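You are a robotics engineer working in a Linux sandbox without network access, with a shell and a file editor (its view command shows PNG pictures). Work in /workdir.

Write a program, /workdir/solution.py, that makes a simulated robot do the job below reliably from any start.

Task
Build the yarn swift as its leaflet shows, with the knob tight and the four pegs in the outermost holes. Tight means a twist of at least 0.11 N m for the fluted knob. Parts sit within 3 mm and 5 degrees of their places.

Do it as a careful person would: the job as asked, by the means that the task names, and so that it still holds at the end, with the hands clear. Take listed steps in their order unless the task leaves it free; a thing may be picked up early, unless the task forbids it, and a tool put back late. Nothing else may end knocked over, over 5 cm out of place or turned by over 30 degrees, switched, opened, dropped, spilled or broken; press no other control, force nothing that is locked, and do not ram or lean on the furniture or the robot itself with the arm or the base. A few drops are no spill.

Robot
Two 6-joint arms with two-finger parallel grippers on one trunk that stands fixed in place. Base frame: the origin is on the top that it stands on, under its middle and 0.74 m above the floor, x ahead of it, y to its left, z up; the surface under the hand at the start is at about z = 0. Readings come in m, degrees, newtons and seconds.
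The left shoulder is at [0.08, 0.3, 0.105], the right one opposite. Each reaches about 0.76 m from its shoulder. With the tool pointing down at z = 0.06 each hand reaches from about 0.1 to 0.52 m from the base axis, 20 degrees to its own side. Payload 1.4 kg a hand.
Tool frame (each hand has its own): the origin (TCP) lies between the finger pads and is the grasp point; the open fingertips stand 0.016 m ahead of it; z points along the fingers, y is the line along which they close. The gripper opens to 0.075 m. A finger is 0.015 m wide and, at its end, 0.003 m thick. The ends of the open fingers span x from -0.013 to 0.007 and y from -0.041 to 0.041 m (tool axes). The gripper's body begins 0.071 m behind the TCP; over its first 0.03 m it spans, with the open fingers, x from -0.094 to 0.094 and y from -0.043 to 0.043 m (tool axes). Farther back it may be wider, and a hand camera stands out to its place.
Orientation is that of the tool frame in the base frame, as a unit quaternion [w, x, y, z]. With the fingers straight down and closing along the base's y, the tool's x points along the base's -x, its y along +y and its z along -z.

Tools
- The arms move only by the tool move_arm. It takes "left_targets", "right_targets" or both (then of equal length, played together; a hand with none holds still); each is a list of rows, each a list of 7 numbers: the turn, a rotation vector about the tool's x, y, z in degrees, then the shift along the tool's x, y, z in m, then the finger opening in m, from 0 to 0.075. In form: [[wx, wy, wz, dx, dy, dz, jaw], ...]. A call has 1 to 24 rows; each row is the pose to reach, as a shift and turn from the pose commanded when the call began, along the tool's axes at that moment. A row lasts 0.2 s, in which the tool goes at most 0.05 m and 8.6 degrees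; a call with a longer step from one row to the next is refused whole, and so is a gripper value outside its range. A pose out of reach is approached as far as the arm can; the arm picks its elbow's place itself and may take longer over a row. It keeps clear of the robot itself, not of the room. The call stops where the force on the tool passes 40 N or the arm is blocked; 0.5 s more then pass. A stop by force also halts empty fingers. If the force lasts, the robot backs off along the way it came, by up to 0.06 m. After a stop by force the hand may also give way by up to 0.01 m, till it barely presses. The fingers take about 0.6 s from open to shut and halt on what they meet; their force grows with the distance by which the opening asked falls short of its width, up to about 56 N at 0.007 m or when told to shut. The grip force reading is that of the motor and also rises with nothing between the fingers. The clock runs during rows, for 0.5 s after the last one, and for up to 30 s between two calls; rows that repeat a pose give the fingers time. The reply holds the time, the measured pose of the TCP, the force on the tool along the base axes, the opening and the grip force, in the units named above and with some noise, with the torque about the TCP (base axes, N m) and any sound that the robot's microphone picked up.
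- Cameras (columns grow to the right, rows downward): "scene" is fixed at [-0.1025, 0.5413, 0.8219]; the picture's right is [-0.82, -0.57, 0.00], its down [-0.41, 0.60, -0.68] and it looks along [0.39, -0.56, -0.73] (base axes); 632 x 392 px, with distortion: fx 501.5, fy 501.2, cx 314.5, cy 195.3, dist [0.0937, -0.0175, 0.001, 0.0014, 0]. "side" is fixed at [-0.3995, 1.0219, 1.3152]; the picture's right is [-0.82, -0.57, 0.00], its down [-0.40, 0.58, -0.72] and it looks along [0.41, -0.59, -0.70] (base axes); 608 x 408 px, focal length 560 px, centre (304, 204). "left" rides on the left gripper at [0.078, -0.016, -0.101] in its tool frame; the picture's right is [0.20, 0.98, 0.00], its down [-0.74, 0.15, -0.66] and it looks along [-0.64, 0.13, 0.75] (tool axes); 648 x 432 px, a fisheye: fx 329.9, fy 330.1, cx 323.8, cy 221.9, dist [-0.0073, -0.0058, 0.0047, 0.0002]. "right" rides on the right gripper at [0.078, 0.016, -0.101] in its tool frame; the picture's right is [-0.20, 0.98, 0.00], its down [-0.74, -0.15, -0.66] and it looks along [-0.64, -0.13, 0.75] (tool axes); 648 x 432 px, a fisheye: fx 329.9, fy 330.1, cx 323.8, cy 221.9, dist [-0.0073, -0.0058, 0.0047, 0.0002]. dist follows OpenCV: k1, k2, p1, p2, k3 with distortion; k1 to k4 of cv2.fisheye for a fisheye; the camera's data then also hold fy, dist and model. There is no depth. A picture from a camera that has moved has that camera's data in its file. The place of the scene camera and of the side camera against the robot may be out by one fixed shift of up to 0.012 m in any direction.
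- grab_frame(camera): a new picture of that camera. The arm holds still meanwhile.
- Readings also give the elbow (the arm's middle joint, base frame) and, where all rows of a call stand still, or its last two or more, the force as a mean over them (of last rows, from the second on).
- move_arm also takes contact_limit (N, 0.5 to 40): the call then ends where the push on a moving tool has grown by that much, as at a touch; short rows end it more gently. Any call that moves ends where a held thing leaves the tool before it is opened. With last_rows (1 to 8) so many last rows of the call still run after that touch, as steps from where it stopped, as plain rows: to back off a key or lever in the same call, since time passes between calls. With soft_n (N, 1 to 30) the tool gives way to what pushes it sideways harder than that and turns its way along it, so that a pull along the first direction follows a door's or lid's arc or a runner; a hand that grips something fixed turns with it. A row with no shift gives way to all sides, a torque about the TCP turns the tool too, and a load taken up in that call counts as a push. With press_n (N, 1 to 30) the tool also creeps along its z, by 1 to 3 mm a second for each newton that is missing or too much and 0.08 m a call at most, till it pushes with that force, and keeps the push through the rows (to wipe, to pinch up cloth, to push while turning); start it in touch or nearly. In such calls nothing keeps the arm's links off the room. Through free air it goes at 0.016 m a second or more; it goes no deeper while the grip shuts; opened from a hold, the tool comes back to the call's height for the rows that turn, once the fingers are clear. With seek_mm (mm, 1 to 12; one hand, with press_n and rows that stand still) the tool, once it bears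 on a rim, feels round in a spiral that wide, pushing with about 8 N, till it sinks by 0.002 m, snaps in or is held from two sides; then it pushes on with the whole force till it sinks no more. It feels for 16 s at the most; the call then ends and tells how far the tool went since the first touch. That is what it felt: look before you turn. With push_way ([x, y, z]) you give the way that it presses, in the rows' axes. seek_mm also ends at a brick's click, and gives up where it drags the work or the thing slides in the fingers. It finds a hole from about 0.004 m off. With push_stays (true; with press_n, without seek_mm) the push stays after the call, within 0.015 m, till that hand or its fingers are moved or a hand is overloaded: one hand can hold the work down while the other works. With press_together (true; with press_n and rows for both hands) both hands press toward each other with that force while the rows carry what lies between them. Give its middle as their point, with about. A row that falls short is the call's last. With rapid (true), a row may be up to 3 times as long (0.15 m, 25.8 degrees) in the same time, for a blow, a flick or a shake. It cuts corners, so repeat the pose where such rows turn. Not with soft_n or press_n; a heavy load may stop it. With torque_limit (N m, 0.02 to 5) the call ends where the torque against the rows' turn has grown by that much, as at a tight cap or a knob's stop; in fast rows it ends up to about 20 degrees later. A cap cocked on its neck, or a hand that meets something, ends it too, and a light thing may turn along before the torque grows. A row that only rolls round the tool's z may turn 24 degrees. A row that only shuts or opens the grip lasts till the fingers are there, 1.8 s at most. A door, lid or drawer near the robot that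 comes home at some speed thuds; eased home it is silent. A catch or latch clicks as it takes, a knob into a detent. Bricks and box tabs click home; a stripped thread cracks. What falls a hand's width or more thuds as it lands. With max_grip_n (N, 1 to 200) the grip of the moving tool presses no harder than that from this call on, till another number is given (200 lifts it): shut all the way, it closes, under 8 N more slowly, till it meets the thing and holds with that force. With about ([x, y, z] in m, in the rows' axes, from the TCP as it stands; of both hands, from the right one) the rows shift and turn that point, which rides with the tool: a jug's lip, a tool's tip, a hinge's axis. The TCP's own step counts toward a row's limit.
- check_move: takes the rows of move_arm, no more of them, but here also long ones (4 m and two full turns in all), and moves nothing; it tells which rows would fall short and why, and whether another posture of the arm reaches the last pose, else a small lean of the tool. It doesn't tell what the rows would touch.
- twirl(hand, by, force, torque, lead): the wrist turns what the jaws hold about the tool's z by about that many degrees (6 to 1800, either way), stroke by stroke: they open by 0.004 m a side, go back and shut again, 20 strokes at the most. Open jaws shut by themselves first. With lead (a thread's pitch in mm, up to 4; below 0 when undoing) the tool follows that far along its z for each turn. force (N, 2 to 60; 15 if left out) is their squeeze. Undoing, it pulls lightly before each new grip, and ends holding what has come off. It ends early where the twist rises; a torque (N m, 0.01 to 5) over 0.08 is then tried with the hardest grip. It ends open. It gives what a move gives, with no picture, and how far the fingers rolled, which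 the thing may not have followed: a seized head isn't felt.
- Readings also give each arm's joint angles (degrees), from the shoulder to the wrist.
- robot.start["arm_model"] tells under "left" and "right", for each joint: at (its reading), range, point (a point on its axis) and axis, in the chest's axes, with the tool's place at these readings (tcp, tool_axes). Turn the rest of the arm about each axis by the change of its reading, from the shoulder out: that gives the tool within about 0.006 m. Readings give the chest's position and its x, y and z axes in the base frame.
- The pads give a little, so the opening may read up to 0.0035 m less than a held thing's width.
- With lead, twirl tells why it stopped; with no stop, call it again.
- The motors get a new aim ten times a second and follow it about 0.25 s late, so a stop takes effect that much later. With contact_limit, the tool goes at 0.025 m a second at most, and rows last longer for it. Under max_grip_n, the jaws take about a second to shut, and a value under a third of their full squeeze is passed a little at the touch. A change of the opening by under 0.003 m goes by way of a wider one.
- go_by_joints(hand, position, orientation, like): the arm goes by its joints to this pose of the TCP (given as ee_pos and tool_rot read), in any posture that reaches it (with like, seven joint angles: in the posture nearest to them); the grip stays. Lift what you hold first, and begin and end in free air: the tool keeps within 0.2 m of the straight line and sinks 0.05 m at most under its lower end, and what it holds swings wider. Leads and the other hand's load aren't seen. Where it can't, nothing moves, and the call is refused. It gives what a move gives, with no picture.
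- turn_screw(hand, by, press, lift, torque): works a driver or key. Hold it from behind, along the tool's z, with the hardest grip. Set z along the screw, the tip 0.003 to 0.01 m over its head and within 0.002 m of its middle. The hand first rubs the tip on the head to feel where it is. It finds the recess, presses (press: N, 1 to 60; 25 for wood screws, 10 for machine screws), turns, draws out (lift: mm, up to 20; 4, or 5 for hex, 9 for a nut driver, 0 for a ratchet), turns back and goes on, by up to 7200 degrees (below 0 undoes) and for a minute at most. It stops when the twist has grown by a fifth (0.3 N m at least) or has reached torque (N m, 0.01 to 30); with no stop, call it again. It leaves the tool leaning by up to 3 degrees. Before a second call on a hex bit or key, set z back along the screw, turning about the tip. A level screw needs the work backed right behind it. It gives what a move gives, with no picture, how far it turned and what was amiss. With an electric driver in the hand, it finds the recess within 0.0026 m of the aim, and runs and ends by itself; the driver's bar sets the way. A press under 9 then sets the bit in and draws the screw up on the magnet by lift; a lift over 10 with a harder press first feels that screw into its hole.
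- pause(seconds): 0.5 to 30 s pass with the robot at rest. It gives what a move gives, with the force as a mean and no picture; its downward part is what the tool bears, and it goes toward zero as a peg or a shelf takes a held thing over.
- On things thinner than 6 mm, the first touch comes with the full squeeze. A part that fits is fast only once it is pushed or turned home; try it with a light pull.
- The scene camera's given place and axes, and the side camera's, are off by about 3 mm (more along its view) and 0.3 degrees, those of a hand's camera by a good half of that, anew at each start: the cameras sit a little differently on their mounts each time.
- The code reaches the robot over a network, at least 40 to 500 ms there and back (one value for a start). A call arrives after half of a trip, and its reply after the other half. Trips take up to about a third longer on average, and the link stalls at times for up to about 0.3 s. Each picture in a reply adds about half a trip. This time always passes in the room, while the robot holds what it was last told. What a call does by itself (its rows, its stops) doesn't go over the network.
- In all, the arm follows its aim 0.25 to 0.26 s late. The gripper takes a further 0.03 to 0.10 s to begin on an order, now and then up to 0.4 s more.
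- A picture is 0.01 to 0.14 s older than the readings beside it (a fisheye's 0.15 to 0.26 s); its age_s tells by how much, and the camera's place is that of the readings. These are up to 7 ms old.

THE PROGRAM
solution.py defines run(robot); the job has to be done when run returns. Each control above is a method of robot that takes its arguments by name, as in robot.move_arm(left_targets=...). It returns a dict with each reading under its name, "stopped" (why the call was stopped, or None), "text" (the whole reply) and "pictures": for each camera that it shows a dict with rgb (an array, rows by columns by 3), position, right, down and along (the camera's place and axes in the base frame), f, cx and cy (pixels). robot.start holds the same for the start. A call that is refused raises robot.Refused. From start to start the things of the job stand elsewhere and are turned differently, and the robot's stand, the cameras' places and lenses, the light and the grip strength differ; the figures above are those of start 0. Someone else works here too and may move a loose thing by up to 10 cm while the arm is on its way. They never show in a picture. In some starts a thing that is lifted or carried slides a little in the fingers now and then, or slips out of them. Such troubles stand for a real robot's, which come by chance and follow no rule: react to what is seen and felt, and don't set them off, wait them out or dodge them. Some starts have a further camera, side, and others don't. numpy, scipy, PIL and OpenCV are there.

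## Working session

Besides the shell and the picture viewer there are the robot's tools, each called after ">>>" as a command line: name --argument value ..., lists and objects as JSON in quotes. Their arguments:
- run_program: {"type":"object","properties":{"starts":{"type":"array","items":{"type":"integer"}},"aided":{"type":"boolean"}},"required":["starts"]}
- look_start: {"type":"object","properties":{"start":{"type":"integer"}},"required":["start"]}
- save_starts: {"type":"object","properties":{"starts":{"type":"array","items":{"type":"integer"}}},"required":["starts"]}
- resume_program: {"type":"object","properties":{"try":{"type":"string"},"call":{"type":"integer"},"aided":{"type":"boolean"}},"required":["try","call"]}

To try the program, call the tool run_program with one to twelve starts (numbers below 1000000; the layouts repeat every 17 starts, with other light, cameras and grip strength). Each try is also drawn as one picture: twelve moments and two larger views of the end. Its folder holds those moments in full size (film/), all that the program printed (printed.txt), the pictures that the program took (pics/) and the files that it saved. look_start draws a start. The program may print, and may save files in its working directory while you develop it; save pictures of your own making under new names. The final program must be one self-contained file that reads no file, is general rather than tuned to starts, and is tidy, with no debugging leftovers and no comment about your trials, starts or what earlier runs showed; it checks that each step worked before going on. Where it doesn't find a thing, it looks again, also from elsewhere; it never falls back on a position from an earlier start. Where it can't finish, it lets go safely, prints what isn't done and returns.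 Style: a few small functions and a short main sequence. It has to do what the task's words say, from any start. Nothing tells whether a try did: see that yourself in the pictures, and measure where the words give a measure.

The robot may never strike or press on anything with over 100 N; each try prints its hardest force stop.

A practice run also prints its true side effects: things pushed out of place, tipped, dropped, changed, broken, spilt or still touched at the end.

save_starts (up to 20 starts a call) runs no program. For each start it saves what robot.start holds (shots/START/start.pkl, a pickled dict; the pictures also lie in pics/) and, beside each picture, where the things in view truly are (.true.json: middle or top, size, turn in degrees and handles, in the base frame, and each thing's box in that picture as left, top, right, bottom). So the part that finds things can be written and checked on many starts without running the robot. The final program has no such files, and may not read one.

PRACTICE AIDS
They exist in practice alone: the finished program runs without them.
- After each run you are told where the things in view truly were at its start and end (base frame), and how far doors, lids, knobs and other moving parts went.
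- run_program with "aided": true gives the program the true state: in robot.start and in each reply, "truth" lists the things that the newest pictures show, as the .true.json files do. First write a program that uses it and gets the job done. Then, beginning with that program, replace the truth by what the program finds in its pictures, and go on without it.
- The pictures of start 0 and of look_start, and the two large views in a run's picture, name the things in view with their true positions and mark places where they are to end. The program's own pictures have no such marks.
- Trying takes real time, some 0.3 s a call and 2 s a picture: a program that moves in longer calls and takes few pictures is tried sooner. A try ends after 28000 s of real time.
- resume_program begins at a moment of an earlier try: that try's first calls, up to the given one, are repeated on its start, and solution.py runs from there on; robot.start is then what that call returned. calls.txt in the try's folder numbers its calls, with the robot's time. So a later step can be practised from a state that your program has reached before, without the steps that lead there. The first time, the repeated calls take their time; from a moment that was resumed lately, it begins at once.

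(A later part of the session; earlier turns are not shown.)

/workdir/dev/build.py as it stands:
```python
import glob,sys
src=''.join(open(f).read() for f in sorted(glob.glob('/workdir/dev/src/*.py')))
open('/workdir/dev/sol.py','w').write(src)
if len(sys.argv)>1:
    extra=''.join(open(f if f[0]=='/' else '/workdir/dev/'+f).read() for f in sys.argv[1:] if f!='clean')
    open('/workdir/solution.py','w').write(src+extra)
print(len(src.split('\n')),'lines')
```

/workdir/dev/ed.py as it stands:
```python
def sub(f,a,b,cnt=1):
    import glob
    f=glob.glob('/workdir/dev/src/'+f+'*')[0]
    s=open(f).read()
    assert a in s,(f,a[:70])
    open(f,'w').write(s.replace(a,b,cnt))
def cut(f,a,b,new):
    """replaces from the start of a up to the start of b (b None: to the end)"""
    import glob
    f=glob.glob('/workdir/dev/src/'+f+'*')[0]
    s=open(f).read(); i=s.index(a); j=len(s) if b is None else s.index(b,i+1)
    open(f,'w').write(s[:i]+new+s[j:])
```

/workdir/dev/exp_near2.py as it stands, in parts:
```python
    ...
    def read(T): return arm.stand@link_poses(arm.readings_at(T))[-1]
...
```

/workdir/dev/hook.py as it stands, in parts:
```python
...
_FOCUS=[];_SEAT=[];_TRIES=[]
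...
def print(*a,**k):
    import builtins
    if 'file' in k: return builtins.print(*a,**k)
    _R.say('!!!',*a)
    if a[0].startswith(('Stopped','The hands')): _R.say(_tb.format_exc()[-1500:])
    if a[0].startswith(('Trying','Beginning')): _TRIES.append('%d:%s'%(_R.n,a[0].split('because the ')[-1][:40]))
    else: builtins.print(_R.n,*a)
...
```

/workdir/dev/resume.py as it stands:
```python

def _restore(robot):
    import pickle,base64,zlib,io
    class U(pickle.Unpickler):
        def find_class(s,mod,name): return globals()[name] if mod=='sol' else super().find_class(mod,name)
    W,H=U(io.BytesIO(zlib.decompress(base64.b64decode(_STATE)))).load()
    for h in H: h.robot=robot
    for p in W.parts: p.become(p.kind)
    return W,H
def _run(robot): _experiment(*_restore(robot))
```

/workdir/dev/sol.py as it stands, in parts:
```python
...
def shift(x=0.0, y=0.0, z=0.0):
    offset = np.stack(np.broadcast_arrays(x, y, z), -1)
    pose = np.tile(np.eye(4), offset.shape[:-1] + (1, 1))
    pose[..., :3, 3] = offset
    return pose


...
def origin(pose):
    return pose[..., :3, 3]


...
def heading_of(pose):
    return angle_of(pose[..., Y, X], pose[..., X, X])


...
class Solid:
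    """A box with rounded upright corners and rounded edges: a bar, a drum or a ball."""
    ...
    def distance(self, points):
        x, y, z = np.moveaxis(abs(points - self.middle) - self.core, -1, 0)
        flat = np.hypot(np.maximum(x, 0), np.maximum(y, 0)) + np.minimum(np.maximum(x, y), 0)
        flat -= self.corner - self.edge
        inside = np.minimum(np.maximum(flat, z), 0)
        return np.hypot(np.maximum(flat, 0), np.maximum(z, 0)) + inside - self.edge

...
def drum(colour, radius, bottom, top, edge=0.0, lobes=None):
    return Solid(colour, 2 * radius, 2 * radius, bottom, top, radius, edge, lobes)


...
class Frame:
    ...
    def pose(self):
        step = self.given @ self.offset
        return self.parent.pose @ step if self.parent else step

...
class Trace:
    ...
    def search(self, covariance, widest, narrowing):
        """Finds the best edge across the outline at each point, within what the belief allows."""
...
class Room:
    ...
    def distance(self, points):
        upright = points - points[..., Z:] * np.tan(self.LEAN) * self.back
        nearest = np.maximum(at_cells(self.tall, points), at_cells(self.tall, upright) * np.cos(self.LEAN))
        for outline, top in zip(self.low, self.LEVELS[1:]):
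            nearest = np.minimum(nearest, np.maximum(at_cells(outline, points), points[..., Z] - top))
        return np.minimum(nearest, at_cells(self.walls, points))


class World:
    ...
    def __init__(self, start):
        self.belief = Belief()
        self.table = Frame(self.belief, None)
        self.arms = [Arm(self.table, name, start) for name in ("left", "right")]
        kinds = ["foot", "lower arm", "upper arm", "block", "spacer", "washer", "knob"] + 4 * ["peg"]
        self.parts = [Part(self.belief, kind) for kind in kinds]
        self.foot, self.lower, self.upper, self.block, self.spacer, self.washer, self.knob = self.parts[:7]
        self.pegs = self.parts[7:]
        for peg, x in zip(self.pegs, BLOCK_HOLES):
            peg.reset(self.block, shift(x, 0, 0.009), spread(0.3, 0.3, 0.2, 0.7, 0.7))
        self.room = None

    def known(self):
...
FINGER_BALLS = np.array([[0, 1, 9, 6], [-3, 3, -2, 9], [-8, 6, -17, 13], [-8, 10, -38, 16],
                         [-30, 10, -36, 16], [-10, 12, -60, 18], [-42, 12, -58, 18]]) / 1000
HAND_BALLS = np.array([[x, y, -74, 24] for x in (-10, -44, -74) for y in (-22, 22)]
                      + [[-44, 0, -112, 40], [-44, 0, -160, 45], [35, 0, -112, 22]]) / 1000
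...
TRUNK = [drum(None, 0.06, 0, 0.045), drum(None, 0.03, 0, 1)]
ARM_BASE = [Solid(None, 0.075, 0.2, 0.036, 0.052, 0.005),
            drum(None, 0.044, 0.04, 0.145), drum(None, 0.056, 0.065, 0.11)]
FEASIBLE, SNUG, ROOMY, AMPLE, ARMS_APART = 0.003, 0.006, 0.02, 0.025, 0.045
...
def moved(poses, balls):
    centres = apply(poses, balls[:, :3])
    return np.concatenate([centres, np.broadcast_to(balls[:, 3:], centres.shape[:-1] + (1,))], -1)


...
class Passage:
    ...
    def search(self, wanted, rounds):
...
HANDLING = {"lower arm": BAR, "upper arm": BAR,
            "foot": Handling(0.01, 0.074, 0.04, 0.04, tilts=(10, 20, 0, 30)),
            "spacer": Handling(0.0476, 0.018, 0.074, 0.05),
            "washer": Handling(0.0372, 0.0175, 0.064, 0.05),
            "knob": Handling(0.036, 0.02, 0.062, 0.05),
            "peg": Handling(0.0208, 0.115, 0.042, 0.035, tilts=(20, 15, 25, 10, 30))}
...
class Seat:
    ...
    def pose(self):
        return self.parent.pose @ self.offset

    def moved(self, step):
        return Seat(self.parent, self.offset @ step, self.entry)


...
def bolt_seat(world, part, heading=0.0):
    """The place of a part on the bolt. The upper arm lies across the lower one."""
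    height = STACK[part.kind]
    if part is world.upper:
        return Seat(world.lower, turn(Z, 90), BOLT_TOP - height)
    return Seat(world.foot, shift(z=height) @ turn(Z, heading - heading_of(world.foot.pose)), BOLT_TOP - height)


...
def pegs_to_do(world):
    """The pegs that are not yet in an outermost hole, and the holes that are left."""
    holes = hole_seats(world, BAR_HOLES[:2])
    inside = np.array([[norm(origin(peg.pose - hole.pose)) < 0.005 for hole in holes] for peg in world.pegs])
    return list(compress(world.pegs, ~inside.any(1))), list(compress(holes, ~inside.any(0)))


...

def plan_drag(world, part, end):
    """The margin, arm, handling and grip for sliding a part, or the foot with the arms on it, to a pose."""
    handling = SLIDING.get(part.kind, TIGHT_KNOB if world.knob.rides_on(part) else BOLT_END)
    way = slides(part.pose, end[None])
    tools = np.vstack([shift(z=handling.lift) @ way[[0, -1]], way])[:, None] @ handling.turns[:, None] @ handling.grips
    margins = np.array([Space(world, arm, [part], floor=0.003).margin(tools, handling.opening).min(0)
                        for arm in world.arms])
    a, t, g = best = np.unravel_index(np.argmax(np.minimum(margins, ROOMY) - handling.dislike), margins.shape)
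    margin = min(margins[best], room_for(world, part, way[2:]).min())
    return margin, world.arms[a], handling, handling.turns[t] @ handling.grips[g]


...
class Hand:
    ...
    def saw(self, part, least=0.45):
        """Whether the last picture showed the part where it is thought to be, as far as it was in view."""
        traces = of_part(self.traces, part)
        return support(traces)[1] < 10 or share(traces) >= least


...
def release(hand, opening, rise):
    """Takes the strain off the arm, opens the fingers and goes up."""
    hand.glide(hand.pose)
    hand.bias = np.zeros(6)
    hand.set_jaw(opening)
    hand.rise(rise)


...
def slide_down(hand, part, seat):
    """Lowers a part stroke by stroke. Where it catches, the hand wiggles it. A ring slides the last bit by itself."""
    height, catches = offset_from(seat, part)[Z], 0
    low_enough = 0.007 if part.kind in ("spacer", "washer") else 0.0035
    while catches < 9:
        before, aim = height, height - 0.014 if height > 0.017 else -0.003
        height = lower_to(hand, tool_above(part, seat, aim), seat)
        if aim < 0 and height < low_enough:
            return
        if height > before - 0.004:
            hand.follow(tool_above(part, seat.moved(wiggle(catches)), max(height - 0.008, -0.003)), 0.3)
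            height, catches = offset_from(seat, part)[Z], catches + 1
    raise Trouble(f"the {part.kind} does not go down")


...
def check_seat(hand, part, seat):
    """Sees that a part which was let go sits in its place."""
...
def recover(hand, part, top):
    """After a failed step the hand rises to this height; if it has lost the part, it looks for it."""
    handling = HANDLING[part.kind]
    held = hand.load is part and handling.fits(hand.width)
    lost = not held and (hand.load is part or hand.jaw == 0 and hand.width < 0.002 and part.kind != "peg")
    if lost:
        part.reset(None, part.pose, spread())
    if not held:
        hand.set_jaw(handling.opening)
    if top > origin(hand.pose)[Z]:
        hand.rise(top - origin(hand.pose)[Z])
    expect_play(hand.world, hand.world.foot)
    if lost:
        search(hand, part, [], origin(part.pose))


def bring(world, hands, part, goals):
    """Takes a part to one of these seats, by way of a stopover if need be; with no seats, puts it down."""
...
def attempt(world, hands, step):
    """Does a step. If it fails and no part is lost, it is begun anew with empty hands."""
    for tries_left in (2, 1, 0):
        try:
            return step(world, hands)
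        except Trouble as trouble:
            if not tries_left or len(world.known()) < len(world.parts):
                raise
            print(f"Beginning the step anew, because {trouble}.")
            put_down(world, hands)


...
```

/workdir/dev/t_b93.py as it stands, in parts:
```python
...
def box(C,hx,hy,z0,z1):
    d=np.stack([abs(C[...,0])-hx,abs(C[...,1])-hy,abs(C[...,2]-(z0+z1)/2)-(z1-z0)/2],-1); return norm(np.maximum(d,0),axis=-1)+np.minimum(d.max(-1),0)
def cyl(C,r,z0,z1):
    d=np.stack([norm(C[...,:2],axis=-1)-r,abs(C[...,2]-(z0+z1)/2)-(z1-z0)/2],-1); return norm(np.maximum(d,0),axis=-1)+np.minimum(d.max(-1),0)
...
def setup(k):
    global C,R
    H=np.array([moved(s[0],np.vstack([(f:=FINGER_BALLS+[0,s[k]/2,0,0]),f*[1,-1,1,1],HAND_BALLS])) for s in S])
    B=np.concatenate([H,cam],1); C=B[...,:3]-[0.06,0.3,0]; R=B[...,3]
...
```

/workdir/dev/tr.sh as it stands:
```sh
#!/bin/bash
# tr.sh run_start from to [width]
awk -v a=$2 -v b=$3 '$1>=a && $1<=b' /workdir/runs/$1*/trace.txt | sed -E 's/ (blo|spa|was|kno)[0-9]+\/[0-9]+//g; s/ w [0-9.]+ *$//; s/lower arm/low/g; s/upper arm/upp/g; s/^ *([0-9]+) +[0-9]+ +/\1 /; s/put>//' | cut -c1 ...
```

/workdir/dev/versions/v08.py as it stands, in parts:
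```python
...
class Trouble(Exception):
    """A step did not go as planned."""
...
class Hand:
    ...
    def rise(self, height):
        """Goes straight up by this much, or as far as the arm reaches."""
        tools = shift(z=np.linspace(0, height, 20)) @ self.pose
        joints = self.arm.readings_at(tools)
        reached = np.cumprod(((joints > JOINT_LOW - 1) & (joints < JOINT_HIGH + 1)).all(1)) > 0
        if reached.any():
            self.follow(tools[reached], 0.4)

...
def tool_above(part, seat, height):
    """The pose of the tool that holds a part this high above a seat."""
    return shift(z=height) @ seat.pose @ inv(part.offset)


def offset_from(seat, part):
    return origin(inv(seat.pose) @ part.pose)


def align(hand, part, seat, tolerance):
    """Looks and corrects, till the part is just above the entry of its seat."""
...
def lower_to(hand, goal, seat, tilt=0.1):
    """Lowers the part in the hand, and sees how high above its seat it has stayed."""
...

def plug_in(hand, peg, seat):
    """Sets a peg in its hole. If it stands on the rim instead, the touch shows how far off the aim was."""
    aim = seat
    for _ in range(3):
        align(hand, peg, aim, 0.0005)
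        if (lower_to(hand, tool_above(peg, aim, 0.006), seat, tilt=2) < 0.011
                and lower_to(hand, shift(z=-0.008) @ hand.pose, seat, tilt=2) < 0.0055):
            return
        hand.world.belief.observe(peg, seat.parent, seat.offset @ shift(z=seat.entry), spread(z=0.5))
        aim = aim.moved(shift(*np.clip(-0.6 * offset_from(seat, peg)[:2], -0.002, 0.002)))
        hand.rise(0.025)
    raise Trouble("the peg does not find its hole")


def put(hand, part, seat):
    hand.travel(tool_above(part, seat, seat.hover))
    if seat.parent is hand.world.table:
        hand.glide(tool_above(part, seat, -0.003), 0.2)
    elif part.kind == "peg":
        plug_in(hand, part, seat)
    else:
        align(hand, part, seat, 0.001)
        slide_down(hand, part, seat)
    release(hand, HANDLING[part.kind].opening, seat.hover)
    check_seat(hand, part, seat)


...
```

```bash
cd /workdir/dev; export OMP_NUM_THREADS=1 OPENBLAS_NUM_THREADS=1; cat > t_b95.py <<'E'
from t_b93 import *
import t_b93
setup(2); C,R=t_b93.C,t_b93.R
def show(g):
    print(((g>0)!=y).sum(),len(y),[int(((g>0)!=y)[SET==s].sum()) for s in range(3)]); print('ok min',np.sort(g[y])[:8],'bad max',np.sort(g[~y])[-12:])
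def gap3(p):
    p=np.array(p)/1000
    d=Solid.distance(type('S',(),dict(middle=np.array([0,0,p[7]]),core=np.array([0,0,0]),corner=p[6],edge=p[8])),C)
    g=np.min([box(C,*p[:4]),cyl(C,p[4],0.04,p[5]),d],0)-R
    return np.minimum(g.min(1),own+p[9])
f=lambda p: np.logaddexp(0,np.where(y,-1,1)*gap3(p)/0.002).sum()
r=minimize(f,[40,80,27,61,25,156,66,103,41,13],method='Powell',options=dict(maxfev=8000,xtol=0.05)); print(r.x.round(),r.fun); show(gap3(r.x))
show(gap3([40,100,26,60,28,158,66,103,38,13]))
show(gap3([40,100,26,60,0,0,66,105,40,13]))
show(gap3([40,100,26,60,0,0,66,106,45,13]))
for j,T in enumerate([shift(.183,.282,.045)]):
    T=np.array([[-0.69,-0.699,0.187,0.183],[-0.657,0.714,0.244,0.282],[-0.304,0.046,-0.952,0.045],[0,0,0,1]])
    B=moved(T,np.vstack([(f:=FINGER_BALLS+[0,0.03,0,0]),f*[1,-1,1,1],HAND_BALLS,[*origin(lm),0.028]])); C=B[None,:,:3]-[0.06,0.3,0]; R=B[None,:,3]; own=np.ones(1)
    print(gap3(r.x),gap3([40,100,26,60,28,158,66,103,38,13]))
E
time python t_b95.py
```

```text
[ 41.  75.  24.  58.  27. 155.  62.  93.  54.  13.] 363.48140502127285
142 1976 [58, 20, 64]
ok min [-0.016 -0.015 -0.013 -0.013 -0.011 -0.01  -0.01  -0.009] bad max [0.005 0.005 0.005 0.005 0.006 0.006 0.007 0.007 0.008 0.008 0.009 0.012]
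175 1976 [78, 24, 73]
ok min [-0.022 -0.021 -0.019 -0.019 -0.018 -0.016 -0.016 -0.015] bad max [0.002 0.002 0.003 0.003 0.004 0.004 0.005 0.005 0.005 0.006 0.006 0.01 ]
182 1976 [79, 25, 78]
ok min [-0.023 -0.022 -0.021 -0.019 -0.019 -0.018 -0.017 -0.017] bad max [0.003 0.003 0.003 0.003 0.003 0.004 0.004 0.004 0.005 0.005 0.005 0.007]
198 1976 [84, 27, 87]
ok min [-0.023 -0.023 -0.022 -0.02  -0.02  -0.019 -0.019 -0.019] bad max [0.002 0.002 0.002 0.002 0.002 0.003 0.003 0.003 0.003 0.005 0.005 0.005]
[0.01] [0.006]
real	0m4.296s
user	0m4.169s
sys	0m0.104s
```

```bash
cd /workdir/dev; python - <<'E'
from ed import *
sub('50','''ARM_BASE = [Solid(None, 0.075, 0.2, 0.036, 0.052, 0.005),
            drum(None, 0.044, 0.04, 0.145), drum(None, 0.056, 0.065, 0.11)]''','''ARM_BASE = [Solid(None, 0.08, 0.2, 0.034, 0.058, 0.005),
            drum(None, 0.035, 0.04, 0.1), drum(None, 0.066, 0.065, 0.145, 0.04)]''')
sub('50','''def plan_drag(world, part, end):
    """The margin, arm, handling and grip for sliding a part, or the foot with the arms on it, to a pose."""''','''def plan_drag(world, part, end):
    """The margin, arm, handling and grip for sliding a part, or the foot with the arms on it, to a pose.
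    After a setback some chance makes for another grip."""''')
sub('50','''    a, t, g = best = np.unravel_index(np.argmax(np.minimum(margins, ROOMY) - handling.dislike), margins.shape)
''','''    chance = 0.004 * min(world.setbacks, 2) * np.random.default_rng(world.setbacks).random(margins.shape)
    score = np.minimum(margins, ROOMY) - (margins < 0) - handling.dislike + chance
    a, t, g = best = np.unravel_index(np.argmax(score), margins.shape)
''')
sub('40','''        self.room = None
''','''        self.room, self.setbacks = None, 0
''')
sub('70','''            print(f"Beginning the step anew, because {trouble}.")
''','''            print(f"Beginning the step anew, because {trouble}.")
            world.setbacks += 1
''')
sub('70','''    low_enough = 0.007 if part.kind in ("spacer", "washer") else 0.0035
''','''    low_enough = {"spacer": 0.007, "washer": 0.007, "knob": 0.001}.get(part.kind, 0.0035)
''')
sub('70','''    lost = not held and (hand.load is part or hand.jaw == 0 and hand.width < 0.002 and part.kind != "peg")
''','''    missed = hand.jaw == 0 and part.kind != "peg" and hand.width < (0.002 if hand.saw(part) else 0.012)
    lost = not held and (hand.load is part or missed)
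''')
E
python build.py; grep -nE '!!!|===' ../runs/036_start97/trace.txt | cut -c1-150 | tail -22
```

```text
1980 lines
162:155   321 === PICK washer right [432.6 -133.9 0.1] posture [24.03 0.41 0.02 36.23 -0.03 -0.01]
173:165   337 === PUT washer right [287.5 32.4 68.3] posture [55.66 0.40 0.09 -108.59 -0.06 0.18]
191:181   363 === PICK knob right [137.6 -76.8 -0.6] posture [70.83 0.24 0.02 -118.91 -20.05 0.06]
202:191   379 === PUT knob right [287.0 31.9 85.3] posture [55.48 0.40 0.11 -109.72 -19.74 0.34]
330:305   663 === PICK peg left [363.7 152.4 9.3] posture [-25.89 0.34 0.12 5.73 29.87 -0.09]
342:316   684 === PUT peg left [474.9 99.8 52.3] posture [-25.74 0.46 0.17 0.41 29.38 0.24]
367:339   716 === PICK peg left [408.3 148.2 9.1] posture [-23.49 0.38 0.12 3.05 24.92 -0.18]
379:350   731 === PUT peg left [99.2 -36.2 53.9] posture [-83.33 0.34 0.17 -17.15 25.33 0.33]
402:371   760 === PICK peg left [453.5 144.0 8.9] posture [-21.63 0.42 0.12 -13.57 29.87 -0.03]
414:382   776 === PUT peg left [230.6 223.6 53.4] posture [-24.17 0.19 0.17 -4.02 30.24 0.21]
431:397   797 === PICK peg right [318.4 156.3 9.5] posture [60.46 0.52 0.12 -5.72 29.95 0.10]
448:413   826 === PUT peg right [343.1 -159.5 52.9] posture [26.37 0.32 0.17 20.43 28.50 -0.49]
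488:452   884 !!! Trying again, because the peg does not find its hole.
490:453   886 === PUT peg right [345.3 -158.4 53.1] posture [26.29 0.32 0.17 -9.34 27.45 -0.41]
529:491   934 !!! Trying again, because the peg does not find its hole.
531:492   936 === PUT peg right [347.1 -158.5 53.1] posture [25.99 0.32 0.17 -23.85 27.02 -0.22]
574:534   989 !!! Trying again, because the peg does not find its hole.
576:535   991 === PUT peg right [172.9 -3.9 53.3] posture [69.13 0.32 0.17 7.78 26.96 -0.06]
592:550  1013 === PICK peg right [172.6 -1.1 53.5] posture [69.30 0.32 0.17 37.26 19.75 0.41]
602:559  1027 === PUT peg right [344.8 -159.5 53.1] posture [26.22 0.32 0.17 -24.40 19.62 -0.71]
623:579  1057 !!! The yarn swift is built.
625:580  1061 !!! retries 3 452:peg does not find its hole. 491:peg does not find its hole. 534:peg does not find its hole. calls 580 sim 1061 real 16
```

```bash
cd /workdir/dev; ./tr.sh 036_start97 400 456 250 | grep -v settle | sed -E 's/ (peg|foo)[0-9]+\/[0-9]+//g' | cut -c1-235; ./tr.sh 036_start97 535 580 250 | grep -E 'LOOK|plug' | sed -E 's/ (peg|foo)[0-9]+\/[0-9]+//g' | cut -c1-235
```

```text
400 r pick>travel 14 tcp [319.6 156.6 162.0] lag [0.2 0.1 0.3 0.0 -0.3 -0.5] miss [1.0 0.2 2.6]
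401 LOOK pick low100/40 upp98/67 peg err [-0.1 1.1 0.2] tilt 0.1/0
403 LOOK pick low100/59 upp98/67 peg err [-0.1 1.5 0.2] tilt 0.1/0
411 r pick>set_jaw 3 tcp [317.9 155.8 121.5] lag [0.3 -0.3 0.4 -0.5 0.0 -0.3] miss [-0.1 -0.7 -3.1]
413 LOOK pick low100/45 upp98/67 peg*94/59  inhand [54.3 1.1 100.0] peg err [0.9 2.2 -2.8] tilt 1.5/1
413 === PUT peg right [343.1 -159.5 52.9] posture [26.37 0.32 0.17 20.43 28.50 -0.49]
414 r travel 19 tcp [341.2 -158.0 195.8] lag [-0.1 -0.0 0.0 -0.2 0.1 -0.6] miss [-1.6 1.2 -3.2]
415 LOOK plug_in>align low100/97 upp98/55 peg*95/59  inhand [54.2 1.1 100.1] off [-3.4 2.9 28.9] peg err [0.8 1.8 -2.5] tilt 0.3/1 low err [-0.5 1.0 0.1] tilt 0.1/0 yaw -0.5
423 LOOK plug_in>align low99/93 upp99/55 peg*94/59  inhand [54.2 1.1 100.2] off [0.2 -0.5 21.4] peg err [0.6 2.0 -3.1] tilt 0.0/1 low err [-0.5 1.3 0.1] tilt 0.1/0 yaw -0.5
431 r plug_in 4 tcp [345.5 -159.1 173.2] lag [0.1 0.0 0.2 -0.3 0.0 -0.2] miss [0.7 0.5 0.6]
432 LOOK plug_in low95/93 upp97/55 peg*85/59  inhand [54.2 1.0 100.2] off [-0.8 0.1 13.2] peg err [0.4 2.3 -3.4] tilt 0.3/1 low err [-0.4 2.5 -0.9] tilt 2.1/2 yaw 0.1
433 r plug_in>rise 4 tcp [345.6 -159.1 197.6] lag [0.1 0.2 -0.2 -0.1 0.2 -0.4] miss [0.1 0.1 -0.6]
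434 LOOK plug_in>align low99/92 upp98/55 peg*96/60  inhand [54.1 1.0 100.0] off [3.7 2.0 31.1] peg err [0.3 2.1 -2.3] tilt 0.7/1 low err [0.5 2.1 0.1] tilt 0.1/0 yaw -0.1
439 LOOK plug_in>align low100/93 upp97/55 peg*95/60  inhand [53.9 1.0 100.1] off [0.9 -0.2 20.7] peg err [0.1 1.5 -2.9] tilt 0.0/2 low err [0.4 2.0 0.0] tilt 0.1/0 yaw -0.1
441 r plug_in 4 tcp [344.2 -159.9 173.0] lag [-0.0 0.2 0.0 -0.2 0.3 -0.3] miss [0.2 0.1 0.6]
442 LOOK plug_in low97/93 upp97/55 peg*86/60  inhand [53.9 1.0 100.1] off [0.2 -0.5 13.2] peg err [0.7 1.9 -3.3] tilt 0.2/1 low err [0.3 2.1 -0.9] tilt 2.1/2 yaw 0.4
443 r plug_in>rise 4 tcp [343.3 -159.9 197.6] lag [0.1 0.3 -0.3 -0.2 0.1 -0.3] miss [-0.9 -0.0 -0.5]
444 LOOK plug_in>align low99/98 upp98/55 peg*93/60  inhand [53.9 0.9 99.9] off [0.1 -0.3 31.2] peg err [-0.4 1.5 -2.3] tilt 0.5/1 low err [-0.3 1.9 0.0] tilt 0.1/0 yaw 0.4
448 LOOK plug_in>align low99/93 upp97/55 peg*93/60  inhand [53.8 1.0 100.0] off [1.1 0.1 21.3] peg err [0.2 1.0 -2.4] tilt 0.1/2 low err [-0.2 1.9 0.0] tilt 0.1/0 yaw 0.4
450 r plug_in 4 tcp [345.5 -159.5 172.2] lag [0.0 0.1 0.1 -0.4 0.3 -0.3] miss [-0.0 -0.3 0.0]
451 LOOK plug_in low96/92 upp97/55 peg*84/60  inhand [53.9 0.9 100.0] off [-0.3 -1.3 13.7] peg err [-0.5 1.7 -2.9] tilt 0.0/2 low err [0.3 2.2 -0.9] tilt 2.4/2 yaw -0.3
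452 r plug_in>rise 4 tcp [345.5 -159.5 195.8] lag [0.1 0.2 -0.3 0.0 -0.0 -0.3] miss [-0.1 0.0 -1.4]
452 !!! Trying again, because the peg does not find its hole.
453 r recover>rise 4 tcp [345.1 -160.3 207.1] lag [0.1 0.2 -0.3 -0.2 0.2 -0.2] miss [-0.4 -0.7 -1.6]
453 === PUT peg right [345.3 -158.4 53.1] posture [26.29 0.32 0.17 -9.34 27.45 -0.41]
454 r travel 10 tcp [346.2 -158.8 199.0] lag [0.3 0.5 -0.2 -0.2 -0.3 -0.1] miss [-0.8 -0.5 0.5]
455 LOOK plug_in>align low99/62 upp98/57 peg*96/60  inhand [53.8 0.9 99.9] off [0.5 1.0 32.2] peg err [0.6 2.0 -2.8] tilt 0.4/2 low err [0.6 2.3 0.1] tilt 0.1/0 yaw -0.5
537 LOOK plug_in>align low98/53 upp98/71 peg*94/59  inhand [54.0 0.5 99.2] off [2.8 -0.3 32.1] peg err [-0.7 1.3 -1.9] tilt 0.2/3 upp err [-0.8 1.9 0.0] tilt 0.2/0 yaw -0.4
538 r plug_in>align>settle 4 tcp [173.6 1.6 186.2] lag [0.1 -0.7 0.6 -0.7 0.1 -0.3] miss [1.0 1.0 -1.1]
539 r plug_in>align>settle 4 tcp [173.4 1.9 186.0] lag [0.0 -0.6 0.5 -0.6 0.2 -0.3] miss [0.8 1.3 -1.3]
540 r plug_in>align>settle 4 tcp [173.0 0.7 187.8] lag [0.1 -0.6 0.6 -0.6 0.0 -0.2] miss [0.4 0.1 0.5]
541 LOOK plug_in>align low98/53 upp97/65 peg*93/59  inhand [54.0 0.4 99.2] off [-0.0 0.1 21.4] peg err [-0.2 0.7 -1.6] tilt 0.3/3 upp err [-0.6 1.9 -0.0] tilt 0.2/0 yaw -0.3
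542 r plug_in>align>settle 3 tcp [173.1 0.5 187.7] lag [0.1 -0.6 0.6 -0.6 0.1 -0.3] miss [0.2 0.1 0.3]
543 r plug_in 4 tcp [173.6 1.7 174.0] lag [-0.0 -0.4 0.6 -0.3 0.4 -0.4] miss [0.8 1.3 1.9]
544 LOOK plug_in low96/53 upp94/66 peg*95/49  inhand [53.9 0.4 99.3] off [2.2 2.2 7.2] peg err [-0.3 1.3 -1.8] tilt 0.3/2 upp err [-1.4 2.0 0.1] tilt 0.5/0 yaw -0.2
545 r plug_in 4 tcp [173.8 1.6 165.6] lag [0.1 -0.2 0.1 -0.3 0.2 -0.4] miss [0.1 -0.3 0.1]
546 LOOK plug_in low99/53 upp87/66 peg*91/49  inhand [53.9 0.3 99.4] off [0.3 1.5 -0.6] peg err [-0.2 1.5 -1.2] tilt 0.5/2 upp err [0.8 2.4 0.0] tilt 0.4/0 yaw -0.6
550 LOOK check_seat low98/60 upp95/55 peg err [0.8 3.0 0.5] tilt 0.3/0 upp err [1.0 2.5 0.1] tilt 0.2/0 yaw -0.7
552 LOOK pick low99/57 upp98/72 peg err [0.3 2.5 0.4] tilt 0.3/0
554 LOOK pick low98/54 upp99/73 peg err [-0.0 2.5 0.4] tilt 0.3/0
559 LOOK pick low98/57 upp99/87 peg*83/59  inhand [39.6 1.1 108.1] peg err [0.0 1.9 1.1] tilt 0.9/1
562 LOOK plug_in>align low100/69 upp100/58 peg*100/59  inhand [39.7 1.2 107.5] off [-1.9 0.7 32.5] peg err [-0.2 0.9 1.1] tilt 0.4/0 low err [0.4 0.6 0.1] tilt 0.1/0 yaw -0.2
563 r plug_in>align>settle 3 tcp [344.9 -160.5 187.8] lag [0.0 -0.2 0.1 -0.6 0.0 -0.4] miss [-1.4 -0.6 -0.8]
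564 r plug_in>align>settle 4 tcp [345.1 -160.1 188.2] lag [0.0 -0.1 0.1 -0.4 -0.0 -0.5] miss [-1.1 -0.3 -0.4]
565 r plug_in>align>settle 4 tcp [346.1 -160.4 188.2] lag [0.0 -0.2 0.2 -0.5 0.1 -0.3] miss [-0.1 -0.6 -0.4]
566 r plug_in>align>settle 4 tcp [346.5 -160.0 189.0] lag [0.1 -0.4 0.5 -0.7 0.0 -0.3] miss [0.3 -0.2 0.4]
567 LOOK plug_in>align low100/67 upp98/58 peg*98/59  inhand [39.5 1.2 107.5] off [0.2 -0.8 21.8] peg err [-0.3 0.7 0.4] tilt 0.2/0 low err [0.4 0.8 0.1] tilt 0.1/0 yaw -0.2
568 r plug_in>align>settle 3 tcp [346.5 -160.0 189.3] lag [0.0 -0.2 0.4 -0.6 0.2 -0.4] miss [0.2 -0.5 0.7]
569 r plug_in>align>settle 4 tcp [346.6 -159.7 188.8] lag [-0.0 -0.1 0.2 -0.4 0.3 -0.4] miss [0.3 -0.2 0.3]
570 r plug_in>align>settle 4 tcp [346.1 -159.9 188.8] lag [-0.0 -0.1 0.2 -0.5 0.3 -0.4] miss [-0.2 -0.4 0.2]
571 r plug_in>align>settle 4 tcp [346.4 -159.3 188.9] lag [-0.2 -0.2 0.3 -0.5 0.5 -0.6] miss [0.1 0.2 0.4]
572 r plug_in 4 tcp [346.3 -159.6 172.4] lag [-0.1 -0.3 0.1 -0.5 0.5 -0.6] miss [-0.0 -0.1 -1.1]
573 LOOK plug_in low100/71 upp98/59 peg*88/50  inhand [39.5 1.2 107.6] off [-0.7 -1.0 5.3] peg err [0.4 1.0 0.5] tilt 0.4/0 low err [0.3 1.0 0.1] tilt 1.7/0 yaw -0.1
574 r plug_in 4 tcp [346.3 -159.6 165.4] lag [-0.0 0.0 0.3 -0.5 0.1 -0.4] miss [-0.2 0.0 1.1]
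575 LOOK plug_in low99/76 upp97/59 peg*85/50  inhand [39.6 1.2 107.6] off [-0.4 -1.0 0.8] peg err [0.5 1.1 0.5] tilt 0.3/0 low err [0.3 2.1 0.2] tilt 1.8/1 yaw -0.1
579 LOOK check_seat low100/56 upp100/58 peg err [0.7 1.7 -0.3] tilt 0.5/0 low err [-0.1 1.6 0.1] tilt 0.1/0 yaw 0.3
```

```bash
cd /workdir/runs; python - <<'E'
import glob,re,collections
import numpy as np
C=collections.Counter(); rows=[]
for d in sorted(glob.glob('02[6-8]_*')+glob.glob('030_*')+glob.glob('036_*')):
    L=open(d+'/trace.txt').read().split('===')
    for blk in L:
        if blk.startswith(' PUT peg'):
            n=blk.count('plug_in>rise'); C[n]+=1
            if n:
                t=re.findall(r'LOOK (?:put>)?plug_in .*?off \[(.*?)\] peg err \[(.*?)\].*?err \[(.*?)\]',blk); print(d,re.search(r'posture \[(.*?)\]',blk).group(1),[x for x in t if float(x[0].split()[2])>10])
print(C)
E
```

```text
027_start52 51.31 0.17 0.17 -5.13 25.69 0.06 [('-1.0 -1.0 14.7', '-0.5 1.7 -1.3', '-1.7 0.4 -0.6'), ('-0.9 -0.2 14.5', '-0.2 1.8 -0.9', '-1.7 0.4 -0.6')]
027_start55 23.50 0.14 0.17 11.14 30.34 0.17 [('-1.8 -1.6 16.1', '1.9 3.2 1.0', '3.1 3.9 -0.3')]
027_start63 25.32 0.31 0.17 20.79 28.76 -0.24 [('0.3 -0.9 12.7', '2.7 3.1 -3.5', '1.3 3.1 -0.9'), ('-1.0 0.3 13.0', '2.1 1.5 -2.6', '1.3 2.5 -0.9')]
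028_start68 -44.11 0.35 0.17 19.29 20.19 1.21 [('-2.0 1.1 16.2', '0.8 1.6 1.2', '3.0 1.1 -0.4')]
028_start77 -31.63 0.47 0.17 22.03 29.87 -0.64 [('0.3 -1.4 13.6', '2.1 -1.4 0.9', '2.7 -0.9 -0.8')]
028_start78 -18.94 0.46 0.17 -7.98 29.97 -0.60 [('1.9 2.0 17.7', '0.3 -1.1 2.1', '1.1 -0.6 -0.8'), ('-1.8 0.4 16.8', '0.3 -1.2 2.2', '0.5 -0.9 -0.8')]
028_start78 20.58 0.48 0.17 -2.63 28.87 -1.19 [('1.0 -0.4 11.0', '0.7 -2.8 -2.5', '0.6 -1.6 -0.8'), ('2.2 -0.6 10.4', '1.3 -3.0 -2.2', '0.2 -1.1 -0.8'), ('1.3 0.8 11.3', '0.3 -1.5 -2.1', '0.4 -1.2 -0.8')]
030_start75 -29.00 0.45 0.17 11.78 24.61 -0.70 [('1.6 -0.4 15.5', '-1.1 1.5 1.7', '-0.1 -0.8 -0.2')]
030_start79 -99.60 0.18 0.17 14.02 24.70 -0.33 [('-1.3 2.1 15.9', '-0.9 -1.4 -1.1', '-0.7 -0.2 -1.0')]
030_start79 -46.75 0.48 0.17 6.68 29.27 -0.43 [('0.1 -1.0 15.6', '0.7 0.7 1.6', '0.6 -1.1 -1.1'), ('1.3 -1.3 16.1', '0.1 1.1 1.5', '0.7 -1.1 -1.1'), ('1.4 2.1 15.8', '-0.5 0.4 1.6', '0.2 -0.9 -1.1')]
036_start101 -80.14 0.20 0.17 5.67 20.21 0.05 [('-1.2 2.5 15.9', '2.2 -0.4 -0.1', '2.4 -1.1 -1.1')]
036_start101 -40.59 0.41 0.17 11.46 25.49 -0.43 [('-0.3 1.1 15.6', '1.1 1.1 1.9', '3.0 0.3 -1.2')]
036_start87 13.16 0.44 0.17 13.62 28.39 -0.16 [('0.7 0.0 10.7', '2.5 0.3 -2.1', '0.6 0.6 -0.9'), ('1.2 0.1 11.0', '1.8 -0.5 -2.1', '0.7 0.6 -0.9')]
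036_start87 16.01 0.15 0.17 -4.97 28.73 0.30 [('-1.5 -0.4 12.3', '3.8 -1.2 -3.3', '1.7 -0.4 -0.9')]
036_start89 -37.53 0.45 0.17 28.57 30.19 -0.56 [('1.9 -0.3 15.1', '3.1 0.0 1.7', '3.4 -0.4 -0.1')]
036_start97 26.37 0.32 0.17 20.43 28.50 -0.49 [('-0.8 0.1 13.2', '0.4 2.3 -3.4', '-0.4 2.5 -0.9'), ('0.2 -0.5 13.2', '0.7 1.9 -3.3', '0.3 2.1 -0.9'), ('-0.3 -1.3 13.7', '-0.5 1.7 -2.9', '0.3 2.2 -0.9')]
036_start97 26.29 0.32 0.17 -9.34 27.45 -0.41 [('-2.0 -0.6 13.5', '0.3 0.9 -2.2', '1.7 1.4 -0.8'), ('-0.6 -0.9 13.3', '0.3 0.7 -2.2', '1.5 1.4 -0.8'), ('-0.4 -0.2 13.6', '-0.6 2.0 -2.0', '0.6 2.0 -0.9')]
036_start97 25.99 0.32 0.17 -23.85 27.02 -0.22 [('-0.8 -0.9 13.3', '-1.0 0.7 -2.4', '0.4 1.2 -0.8'), ('-0.5 -0.7 12.7', '-0.4 1.2 -2.0', '0.6 1.5 -0.8'), ('0.4 -0.5 12.7', '-1.2 1.5 -2.3', '0.4 1.3 -0.8')]
036_start98 -8.83 0.48 0.17 10.62 29.90 -0.75 [('3.0 -1.2 13.6', '2.3 -0.9 2.2', '-0.2 -3.7 -0.3'), ('-0.6 -0.8 13.2', '1.4 -1.2 2.5', '-1.8 -4.6 -0.3')]
Counter({0: 124, 1: 9, 2: 6, 3: 4})
```

```bash
cd /workdir/runs; python - <<'E'
import glob,re,collections
import numpy as np
for d in sorted(glob.glob('02[6-8]_*')+glob.glob('030_*')+glob.glob('036_*')):
    L=open(d+'/trace.txt').read().split('===')
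    out=[]
    for a,blk in zip(L,L[1:]):
        if blk.startswith(' PUT peg') and a.startswith(' PICK peg'):
            p0=re.search(r'posture \[(.*?)\]',a).group(1).split(); p1=re.search(r'posture \[(.*?)\]',blk).group(1).split()
            e0=re.findall(r'peg err \[(.*?)\]',a)
            t=re.findall(r'LOOK (?:put>)?plug_in>align .*?peg err \[(.*?)\] tilt (\S+)',blk)
            if t: out.append('%s r%s t%2.0f%+.1f z%+.1f%+.1f%s'%(blk.split()[2][0],p0[1][1:],float(p0[4]),float(p1[4])-float(p0[4]),float(e0[-1].split()[2]),float(t[min(1,len(t)-1)][0].split()[2]),'!'*blk.count('plug_in>rise')))
    print(d[:3],d[9:],' | '.join(out))
E
```

```text
026 50 l r.32 t25-0.9 z+0.6+1.9 | r r.44 t30-0.1 z-0.0+0.5 | l r.25 t25-0.4 z+0.0+0.6 | r r.41 t20-0.2 z-0.2+0.5
026 52 
026 54 l r.32 t25+0.3 z+0.9+1.4 | l r.29 t25+0.2 z-0.1+0.0 | r r.49 t25+0.2 z+0.0+0.2 | r r.52 t30+0.1 z+0.5+0.4
026 56 
027 52 r r.30 t25-0.8 z+0.2+1.7 | r r.26 t20+0.0 z-0.5+0.7 | r r.22 t25+0.8 z+0.4-0.0!! | r r.19 t10-0.3 z+0.1+1.2 | r r.30 t25+0.2 z+0.3+0.3
027 55 l r.35 t29+0.4 z+0.7+2.0 | l r.31 t25+0.3 z+0.6+1.4 | l r.27 t20+0.0 z+0.7+0.4 | l r.23 t30+0.2 z+1.0+0.2!
027 56 l r.23 t25+0.3 z-0.5-0.1 | r r.37 t20+0.5 z+0.6+0.8 | r r.46 t30-0.1 z+0.1+0.9 | l r.20 t30-0.1 z+0.2+1.4
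027 57 l r.40 t20+0.1 z+1.2+0.9 | l r.36 t30-0.4 z+0.9+0.7 | l r.32 t25+0.1 z+1.3+0.9 | l r.45 t30+0.2 z+0.8+0.1 | r r.38 t25-0.1 z+0.3+0.2
027 59 l r.44 t20-0.0 z+0.7+0.5 | r r.46 t25+0.1 z+1.0-0.1 | r r.44 t30-0.9 z-0.3+0.6 | l r.32 t30-0.1 z+0.6+1.4
027 61 l r.41 t25-0.5 z+0.5-0.0 | l r.37 t30+0.5 z+0.6+1.2 | l r.33 t30+0.2 z+0.6+0.5
027 63 l r.34 t25-0.2 z+0.9+1.4 | l r.38 t30+0.0 z+0.1+0.8 | r r.53 t30-1.1 z-2.1-2.8!! | l r.42 t20+0.4 z-0.2+1.1
027 64 r r.38 t20-0.3 z-0.2+0.5 | r r.35 t20+0.0 z+0.6+1.4 | r r.33 t30+0.4 z+0.5+1.2 | r r.32 t30+0.2 z+0.7+1.2
028 68 r r.41 t20-0.1 z+0.6+0.7 | r r.39 t25-0.2 z+1.1+2.2 | l r.24 t20-0.1 z-0.1+0.4! | r r.38 t20+0.1 z+0.5+1.4
028 70 l r.31 t25-0.2 z+0.3+1.8 | l r.36 t20+0.0 z+0.7+1.1 | r r.50 t30+0.2 z+0.3+1.1 | r r.51 t30+0.0 z+1.2+0.3
028 75 l r.35 t25-0.1 z-0.0+2.8 | l r.26 t25-0.0 z+0.7+3.3 | r r.20 t25+0.1 z+2.3+1.9 | l r.31 t25+0.7 z+0.2+2.5 | l r.27 t20-0.3 z+0.2+0.4 | l r.23 t20+0.0 z+0.4+1.7
028 77 l r.41 t30+0.0 z+0.1+1.0 | l r.37 t30+0.0 z+0.6+1.8! | l r.32 t20+0.5 z+0.6+0.4 | l r.28 t25+0.1 z+0.3+0.2
028 78 l r.37 t25-0.1 z+0.3-0.2 | l r.41 t30+0.4 z+0.9+0.4 | l r.33 t30-0.2 z+0.0+1.6!! | r r.52 t30-1.1 z-3.0-2.1!!
028 79 
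028 82 r r.31 t25+0.7 z+1.7+1.8 | r r.32 t30+0.6 z+1.0+0.7 | l r.32 t20+0.1 z+0.9+1.2 | r r.34 t30-0.0 z+0.5+2.1
028 83 l r.41 t20+0.2 z+0.4+1.6 | l r.37 t20-0.5 z+0.2+0.3 | l r.33 t20+0.1 z+0.4+1.0 | l r.29 t30-0.1 z+0.4+0.8
030 60 l r.41 t30+0.1 z-0.1+1.3 | l r.37 t30+0.0 z+0.9+0.6 | l r.32 t25+0.3 z+0.9+0.9 | l r.28 t20+0.2 z+0.8+1.1
030 75 l r.35 t25-0.6 z+0.9+1.5! | l r.31 t20-0.0 z+0.1+0.8 | r r.43 t25+0.3 z+0.6+1.4 | r r.51 t30+0.2 z+0.3+1.4
030 79 l r.42 t25-0.4 z+0.6-0.2! | l r.38 t20+0.1 z-0.3+1.0 | l r.34 t30-0.6 z+0.3+1.5!!! | r r.51 t30+0.4 z+0.6+0.6
036 101 l r.36 t20+0.0 z-0.0-0.4! | r r.42 t20+0.2 z+0.7+0.7 | l r.28 t25+0.3 z+0.5+1.9! | r r.40 t30+0.6 z+1.6+0.3
036 85 l r.26 t20+0.2 z+0.7+1.8 | r r.37 t25-0.1 z+0.5+1.5 | l r.28 t20-0.0 z-0.1+0.3 | r r.41 t25+0.8 z+1.3-0.4
036 86 r r.30 t20+0.2 z+0.5+0.9 | r r.26 t30+0.3 z+0.6+0.7 | r r.22 t25-0.3 z+1.3+0.7 | r r.19 t15-0.1 z+0.6+0.0
036 87 l r.31 t20-0.3 z+0.6+0.4 | l r.36 t25+0.5 z+0.5+1.4 | r r.50 t30-1.5 z-1.9-2.0!! | r r.51 t30-1.1 z-2.1-3.2!
036 88 
036 89 l r.35 t30+0.6 z+0.0+1.5! | l r.31 t25+0.4 z-0.1+1.1 | l r.27 t20+0.3 z+0.6+1.2 | l r.23 t30+0.4 z+0.9+1.4
036 90 
036 91 l r.40 t25-0.4 z+0.4+0.8 | l r.36 t30-0.5 z+0.0+1.0 | l r.32 t30-0.1 z+0.9+1.2 | l r.45 t30+0.5 z+0.2+0.3
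036 93 l r.44 t20-0.5 z+0.8+0.5 | l r.32 t30-0.4 z-0.1+1.2 | r r.47 t25-0.4 z+1.0+1.5 | r r.44 t30+0.4 z+0.5+1.2
036 97 l r.34 t30-0.5 z+0.3+0.2 | l r.38 t25+0.4 z+0.2+1.2 | l r.42 t30+0.4 z+0.7+0.5 | r r.52 t30-1.4 z-2.8-3.1!!! | r r.32 t20-0.1 z+1.1+0.4
036 98 r r.38 t20-0.6 z+0.8+1.3 | r r.35 t25+0.0 z+0.4+2.4 | r r.33 t30-0.0 z+0.2+2.4!! | r r.32 t25+0.1 z+0.1+1.1
036 99 r r.32 t25+0.2 z+0.3+0.7 | r r.34 t30+0.2 z+0.1+0.5 | l r.32 t20+0.5 z+1.0+1.8 | r r.31 t25-0.3 z+0.6+0.8
```

```bash
cd /workdir/dev; export OMP_NUM_THREADS=1 OPENBLAS_NUM_THREADS=1; python - <<'E'
from ed import *
cut('70','def plug_in(','def put(','''def plug_in(hand, peg, seat):
    """Sets a peg in its hole. If it stands on the rim instead, the touch shows how far off the aim was:
    the tip lies where the line of sight to it meets the rim's level."""
    aim = seat
    for _ in range(4):
        align(hand, peg, aim, 0.0005)
        if (lower_to(hand, tool_above(peg, aim, 0.006), seat, tilt=2) < 0.011
                and lower_to(hand, shift(z=-0.008) @ hand.pose, seat, tilt=2) < 0.0055):
            return
        tip, eye = offset_from(seat, peg), origin(inv(seat.pose) @ hand.pose @ hand.arm.mount)
        tip = eye + (tip - eye) * (seat.entry - eye[Z]) / (tip[Z] - eye[Z])
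        aim = aim.moved(shift(*np.clip(-0.7 * tip[:2], -0.002, 0.002)))
        hand.rise(0.025)
    raise Trouble("the peg does not find its hole")


''')
E
python build.py; cat mkstate.py; cat exp_near.py; cat exp_step.py; (python mkstate.py 036_start88 versions/v08.py 226 2>&1 | tail -1) & python mkstate.py 036_start97 versions/v08.py 413 2>&1 | tail -1; wait
```

```text
1982 lines
"""mkstate.py run version n1 n2 ...: the program's state after these calls -> runs/.../state_n.py (embeds it)"""
from replay import *
import base64,zlib
run=glob.glob('/workdir/runs/'+sys.argv[1]+'*')[0]; m=module(sys.argv[2]); N=[int(a) for a in sys.argv[3:]]; R=Robot(run,max(N)+1); H=[]
init=m.Hand.__init__
def init2(h,*a): init(h,*a); H.append(h)
m.Hand.__init__=init2; m.print=lambda *a:None; do=R._do
def do2(name):
    if R.n in N:
        keep=[(h.robot,h.view,h.traces) for h in H]
        for h in H:
            h.robot,h.traces=None,[]
            if h.view: h.view=copy.copy(h.view); h.view.tones=h.view.clear=h.view.glare=None
        blob=pickle.dumps((H[0].world,H)); open(run+'/state_%d.pkl'%R.n,'wb').write(blob)
        open(run+'/state_%d.py'%R.n,'w').write('\n_STATE=%r\n'%base64.b64encode(zlib.compress(blob)))
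        for h,k in zip(H,keep): h.robot,h.view,h.traces=k
    return do(name)
R._do=do2
try: m.run(R)
except Done: pass

def _experiment(W,H):
    hands={h.arm:h for h in H}
    for h in H: h.parked=False
    part=W.knob if W.spacer.rides_on(W.foot) else W.spacer
    try: attempt(W,hands,lambda w,h: stack(w,h,part)); print('done')
    except Trouble as e: print('Stopped',e)
    let_go(W,hands)


def run(robot):
    import pickle
    world = World(robot.start); hand = Hand(robot, world, world.arms[0]); arm = hand.arm; out = []
    hand.jaw = 0.0
    def note(tag):
        out.append((tag, hand.command.copy(), arm.joints.copy(), origin(link_poses(hand.command)[-1]), origin(link_poses(arm.joints)[-1])))
    for posture in ([-5, 0.45, 0.18, 9, 30, 0], [-20, 0.25, 0.18, 25, 20, 0]):
        goal = tool_at(arm, posture)
        for rows in (2, 12, 0):
            hand.pass_by([np.add(posture, [5, -0.03, 0.03, 0, 0, 0])]); hand.pass_by([posture]); note('arrive')
            for k in range(15):
                if rows: hand.send(np.tile(hand.command, (rows, 1)))
                else: hand.send(arm.readings_at(shift(z=np.array([0.003, 0.003, 0, 0])) @ goal))
                note('h')
    pickle.dump(out, open('steps.pkl', 'wb'))
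    hand.jaw = 0.06; hand.pass_by([[-20, 0.25, 0.22, 0, 10, 0]])
    rng = np.random.default_rng(0); res = []
    while len(res) < 900:
        near_trunk = len(res) % 3 == 2
        p = np.array([rng.uniform(-100, -60), rng.uniform(0.15, 0.34), 0, 0, 0, 0] if near_trunk else [rng.uniform(-80, 40), rng.uniform(0.08, 0.19), 0, 0, 0, 0])
        p[2:] = rng.uniform([0.018, -110, -20, -3], [0.22, 110, 32, 3])
        j = joints_for(inv(arm.stand) @ tool_at(arm, p))
        if np.isnan(j).any() or (j < JOINT_LOW).any() or (j > JOINT_HIGH).any(): continue
        m = Space(world, arm).margin(tool_at(arm, p)[None], 0.06)[0]
        if m < -0.012 or (m > 0.0249 and rng.random() < 0.8): continue
        mid = p.copy(); mid[1] = 0.25 if not near_trunk else p[1]; mid[0] = p[0] + 30 * near_trunk
        steps = inv(link_poses(hand.command)[-1]) @ inv(arm.stand) @ tool_at(arm, [mid, p])
        r = robot.check_move(left_targets=[[*np.roll(to_twist(s), 3).tolist(), 0.06] for s in steps])
        res.append((p, r['text']))
    pickle.dump((robot.start, res), open('probe.pkl', 'wb'))
```

```bash
cd /workdir/dev; sed -i 's/^    for p in W.parts: p.become(p.kind)/    for p in W.parts: p.become(p.kind)\n    W.setbacks=0/' resume.py; cat > exp_k.py <<'E'

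def _experiment(W,H):
    hands={h.arm:h for h in H}; h=next(h for h in H if h.load); part=W.knob
    seat=bolt_seat(W,part,heading_of(part.pose)); _FOCUS[:]=[part,W.foot]; _SEAT[:]=[seat]
    try:
        slide_down(h,part,seat); release(h,HANDLING['knob'].opening,seat.hover); check_seat(h,part,seat); print('done')
    except Trouble as e: print('Stopped '+str(e))
E
cat > exp_p.py <<'E'

def _experiment(W,H):
    hands={h.arm:h for h in H}; h=next(h for h in H if h.load)
    try: bring(W,hands,h.load,pegs_to_do(W)[1][:1] if len(pegs_to_do(W)[1])==1 else pegs_to_do(W)[1]); print('done')
    except Trouble as e: print('Stopped '+str(e))
E
python build.py hook.py resume.py /workdir/runs/036_start88/state_226.py exp_k.py
```

```text
1982 lines
```

>>> resume_program --try "runs/036_start88" --call 226 --aided true

```text
start 88: the program ran to its end; ended at 456 s after 9 calls; force stops 0; side effects: none; picture: runs/038_start88/film.png
truly, at the start (base frame, m): swift foot middle [0.346, 0.014, 0.045], turned 105.0 degrees; thick spacer middle [0.164, -0.011, 0.011], turned 8.0 degrees; nylon washer middle [0.156, 0.152, 0.004], turned -91.0 degrees; lower swift arm middle [0.5, 0.386, 0.01], turned -167.0 degrees; upper swift arm middle [0.356, -0.223, 0.01], turned -2.0 degrees; swift peg middle [0.235, 0.161, 0.072], turned -76.0 degrees; swift peg middle [0.279, 0.172, 0.072], turned -76.0 degrees; swift peg middle [0.323, 0.183, 0.072], turned -76.0 degrees; swift peg middle [0.366, 0.193, 0.072], turned -76.0 degrees; fluted knob middle [0.497, 0.27, 0.013], turned -127.0 degrees; peg block middle [0.301, 0.177, 0.012], turned -76.0 degrees; tulip bloom middle [0.4, 0.55, 0.02], turned -90.0 degrees; tulip bloom middle [0.3, 0.55, 0.02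], turned -90.0 degrees; leaflet middle [0.644, 0.08, 0.133], turned -90.0 degrees; tulip bloom middle [0.35, 0.625, 0.02], turned -90.0 degrees; tulip bloom middle [0.45, 0.625, 0.02], turned -90.0 degrees
truly, at the end (base frame, m): swift foot middle [0.307, -0.008, 0.045], turned 105.0 degrees; thick spacer middle [0.307, -0.008, 0.037], turned 39.0 degrees; nylon washer middle [0.307, -0.008, 0.072], turned -47.0 degrees; lower swift arm middle [0.307, -0.008, 0.058], turned 151.0 degrees; upper swift arm middle [0.307, -0.008, 0.058], turned 61.0 degrees; swift peg middle [0.235, 0.161, 0.072], turned -76.0 degrees; swift peg middle [0.279, 0.172, 0.072], turned -76.0 degrees; swift peg middle [0.323, 0.183, 0.072], turned -76.0 degrees; swift peg middle [0.366, 0.193, 0.072], turned -76.0 degrees; fluted knob middle [0.307, -0.008, 0.098], turned -136.0 degrees; peg block middle [0.301, 0.177, 0.012], turned -76.0 degrees; leaflet middle [0.644, 0.08, 0.133], turned -90.0 degrees
9 done
9 retries 0 calls 9 sim 455 real 35
```

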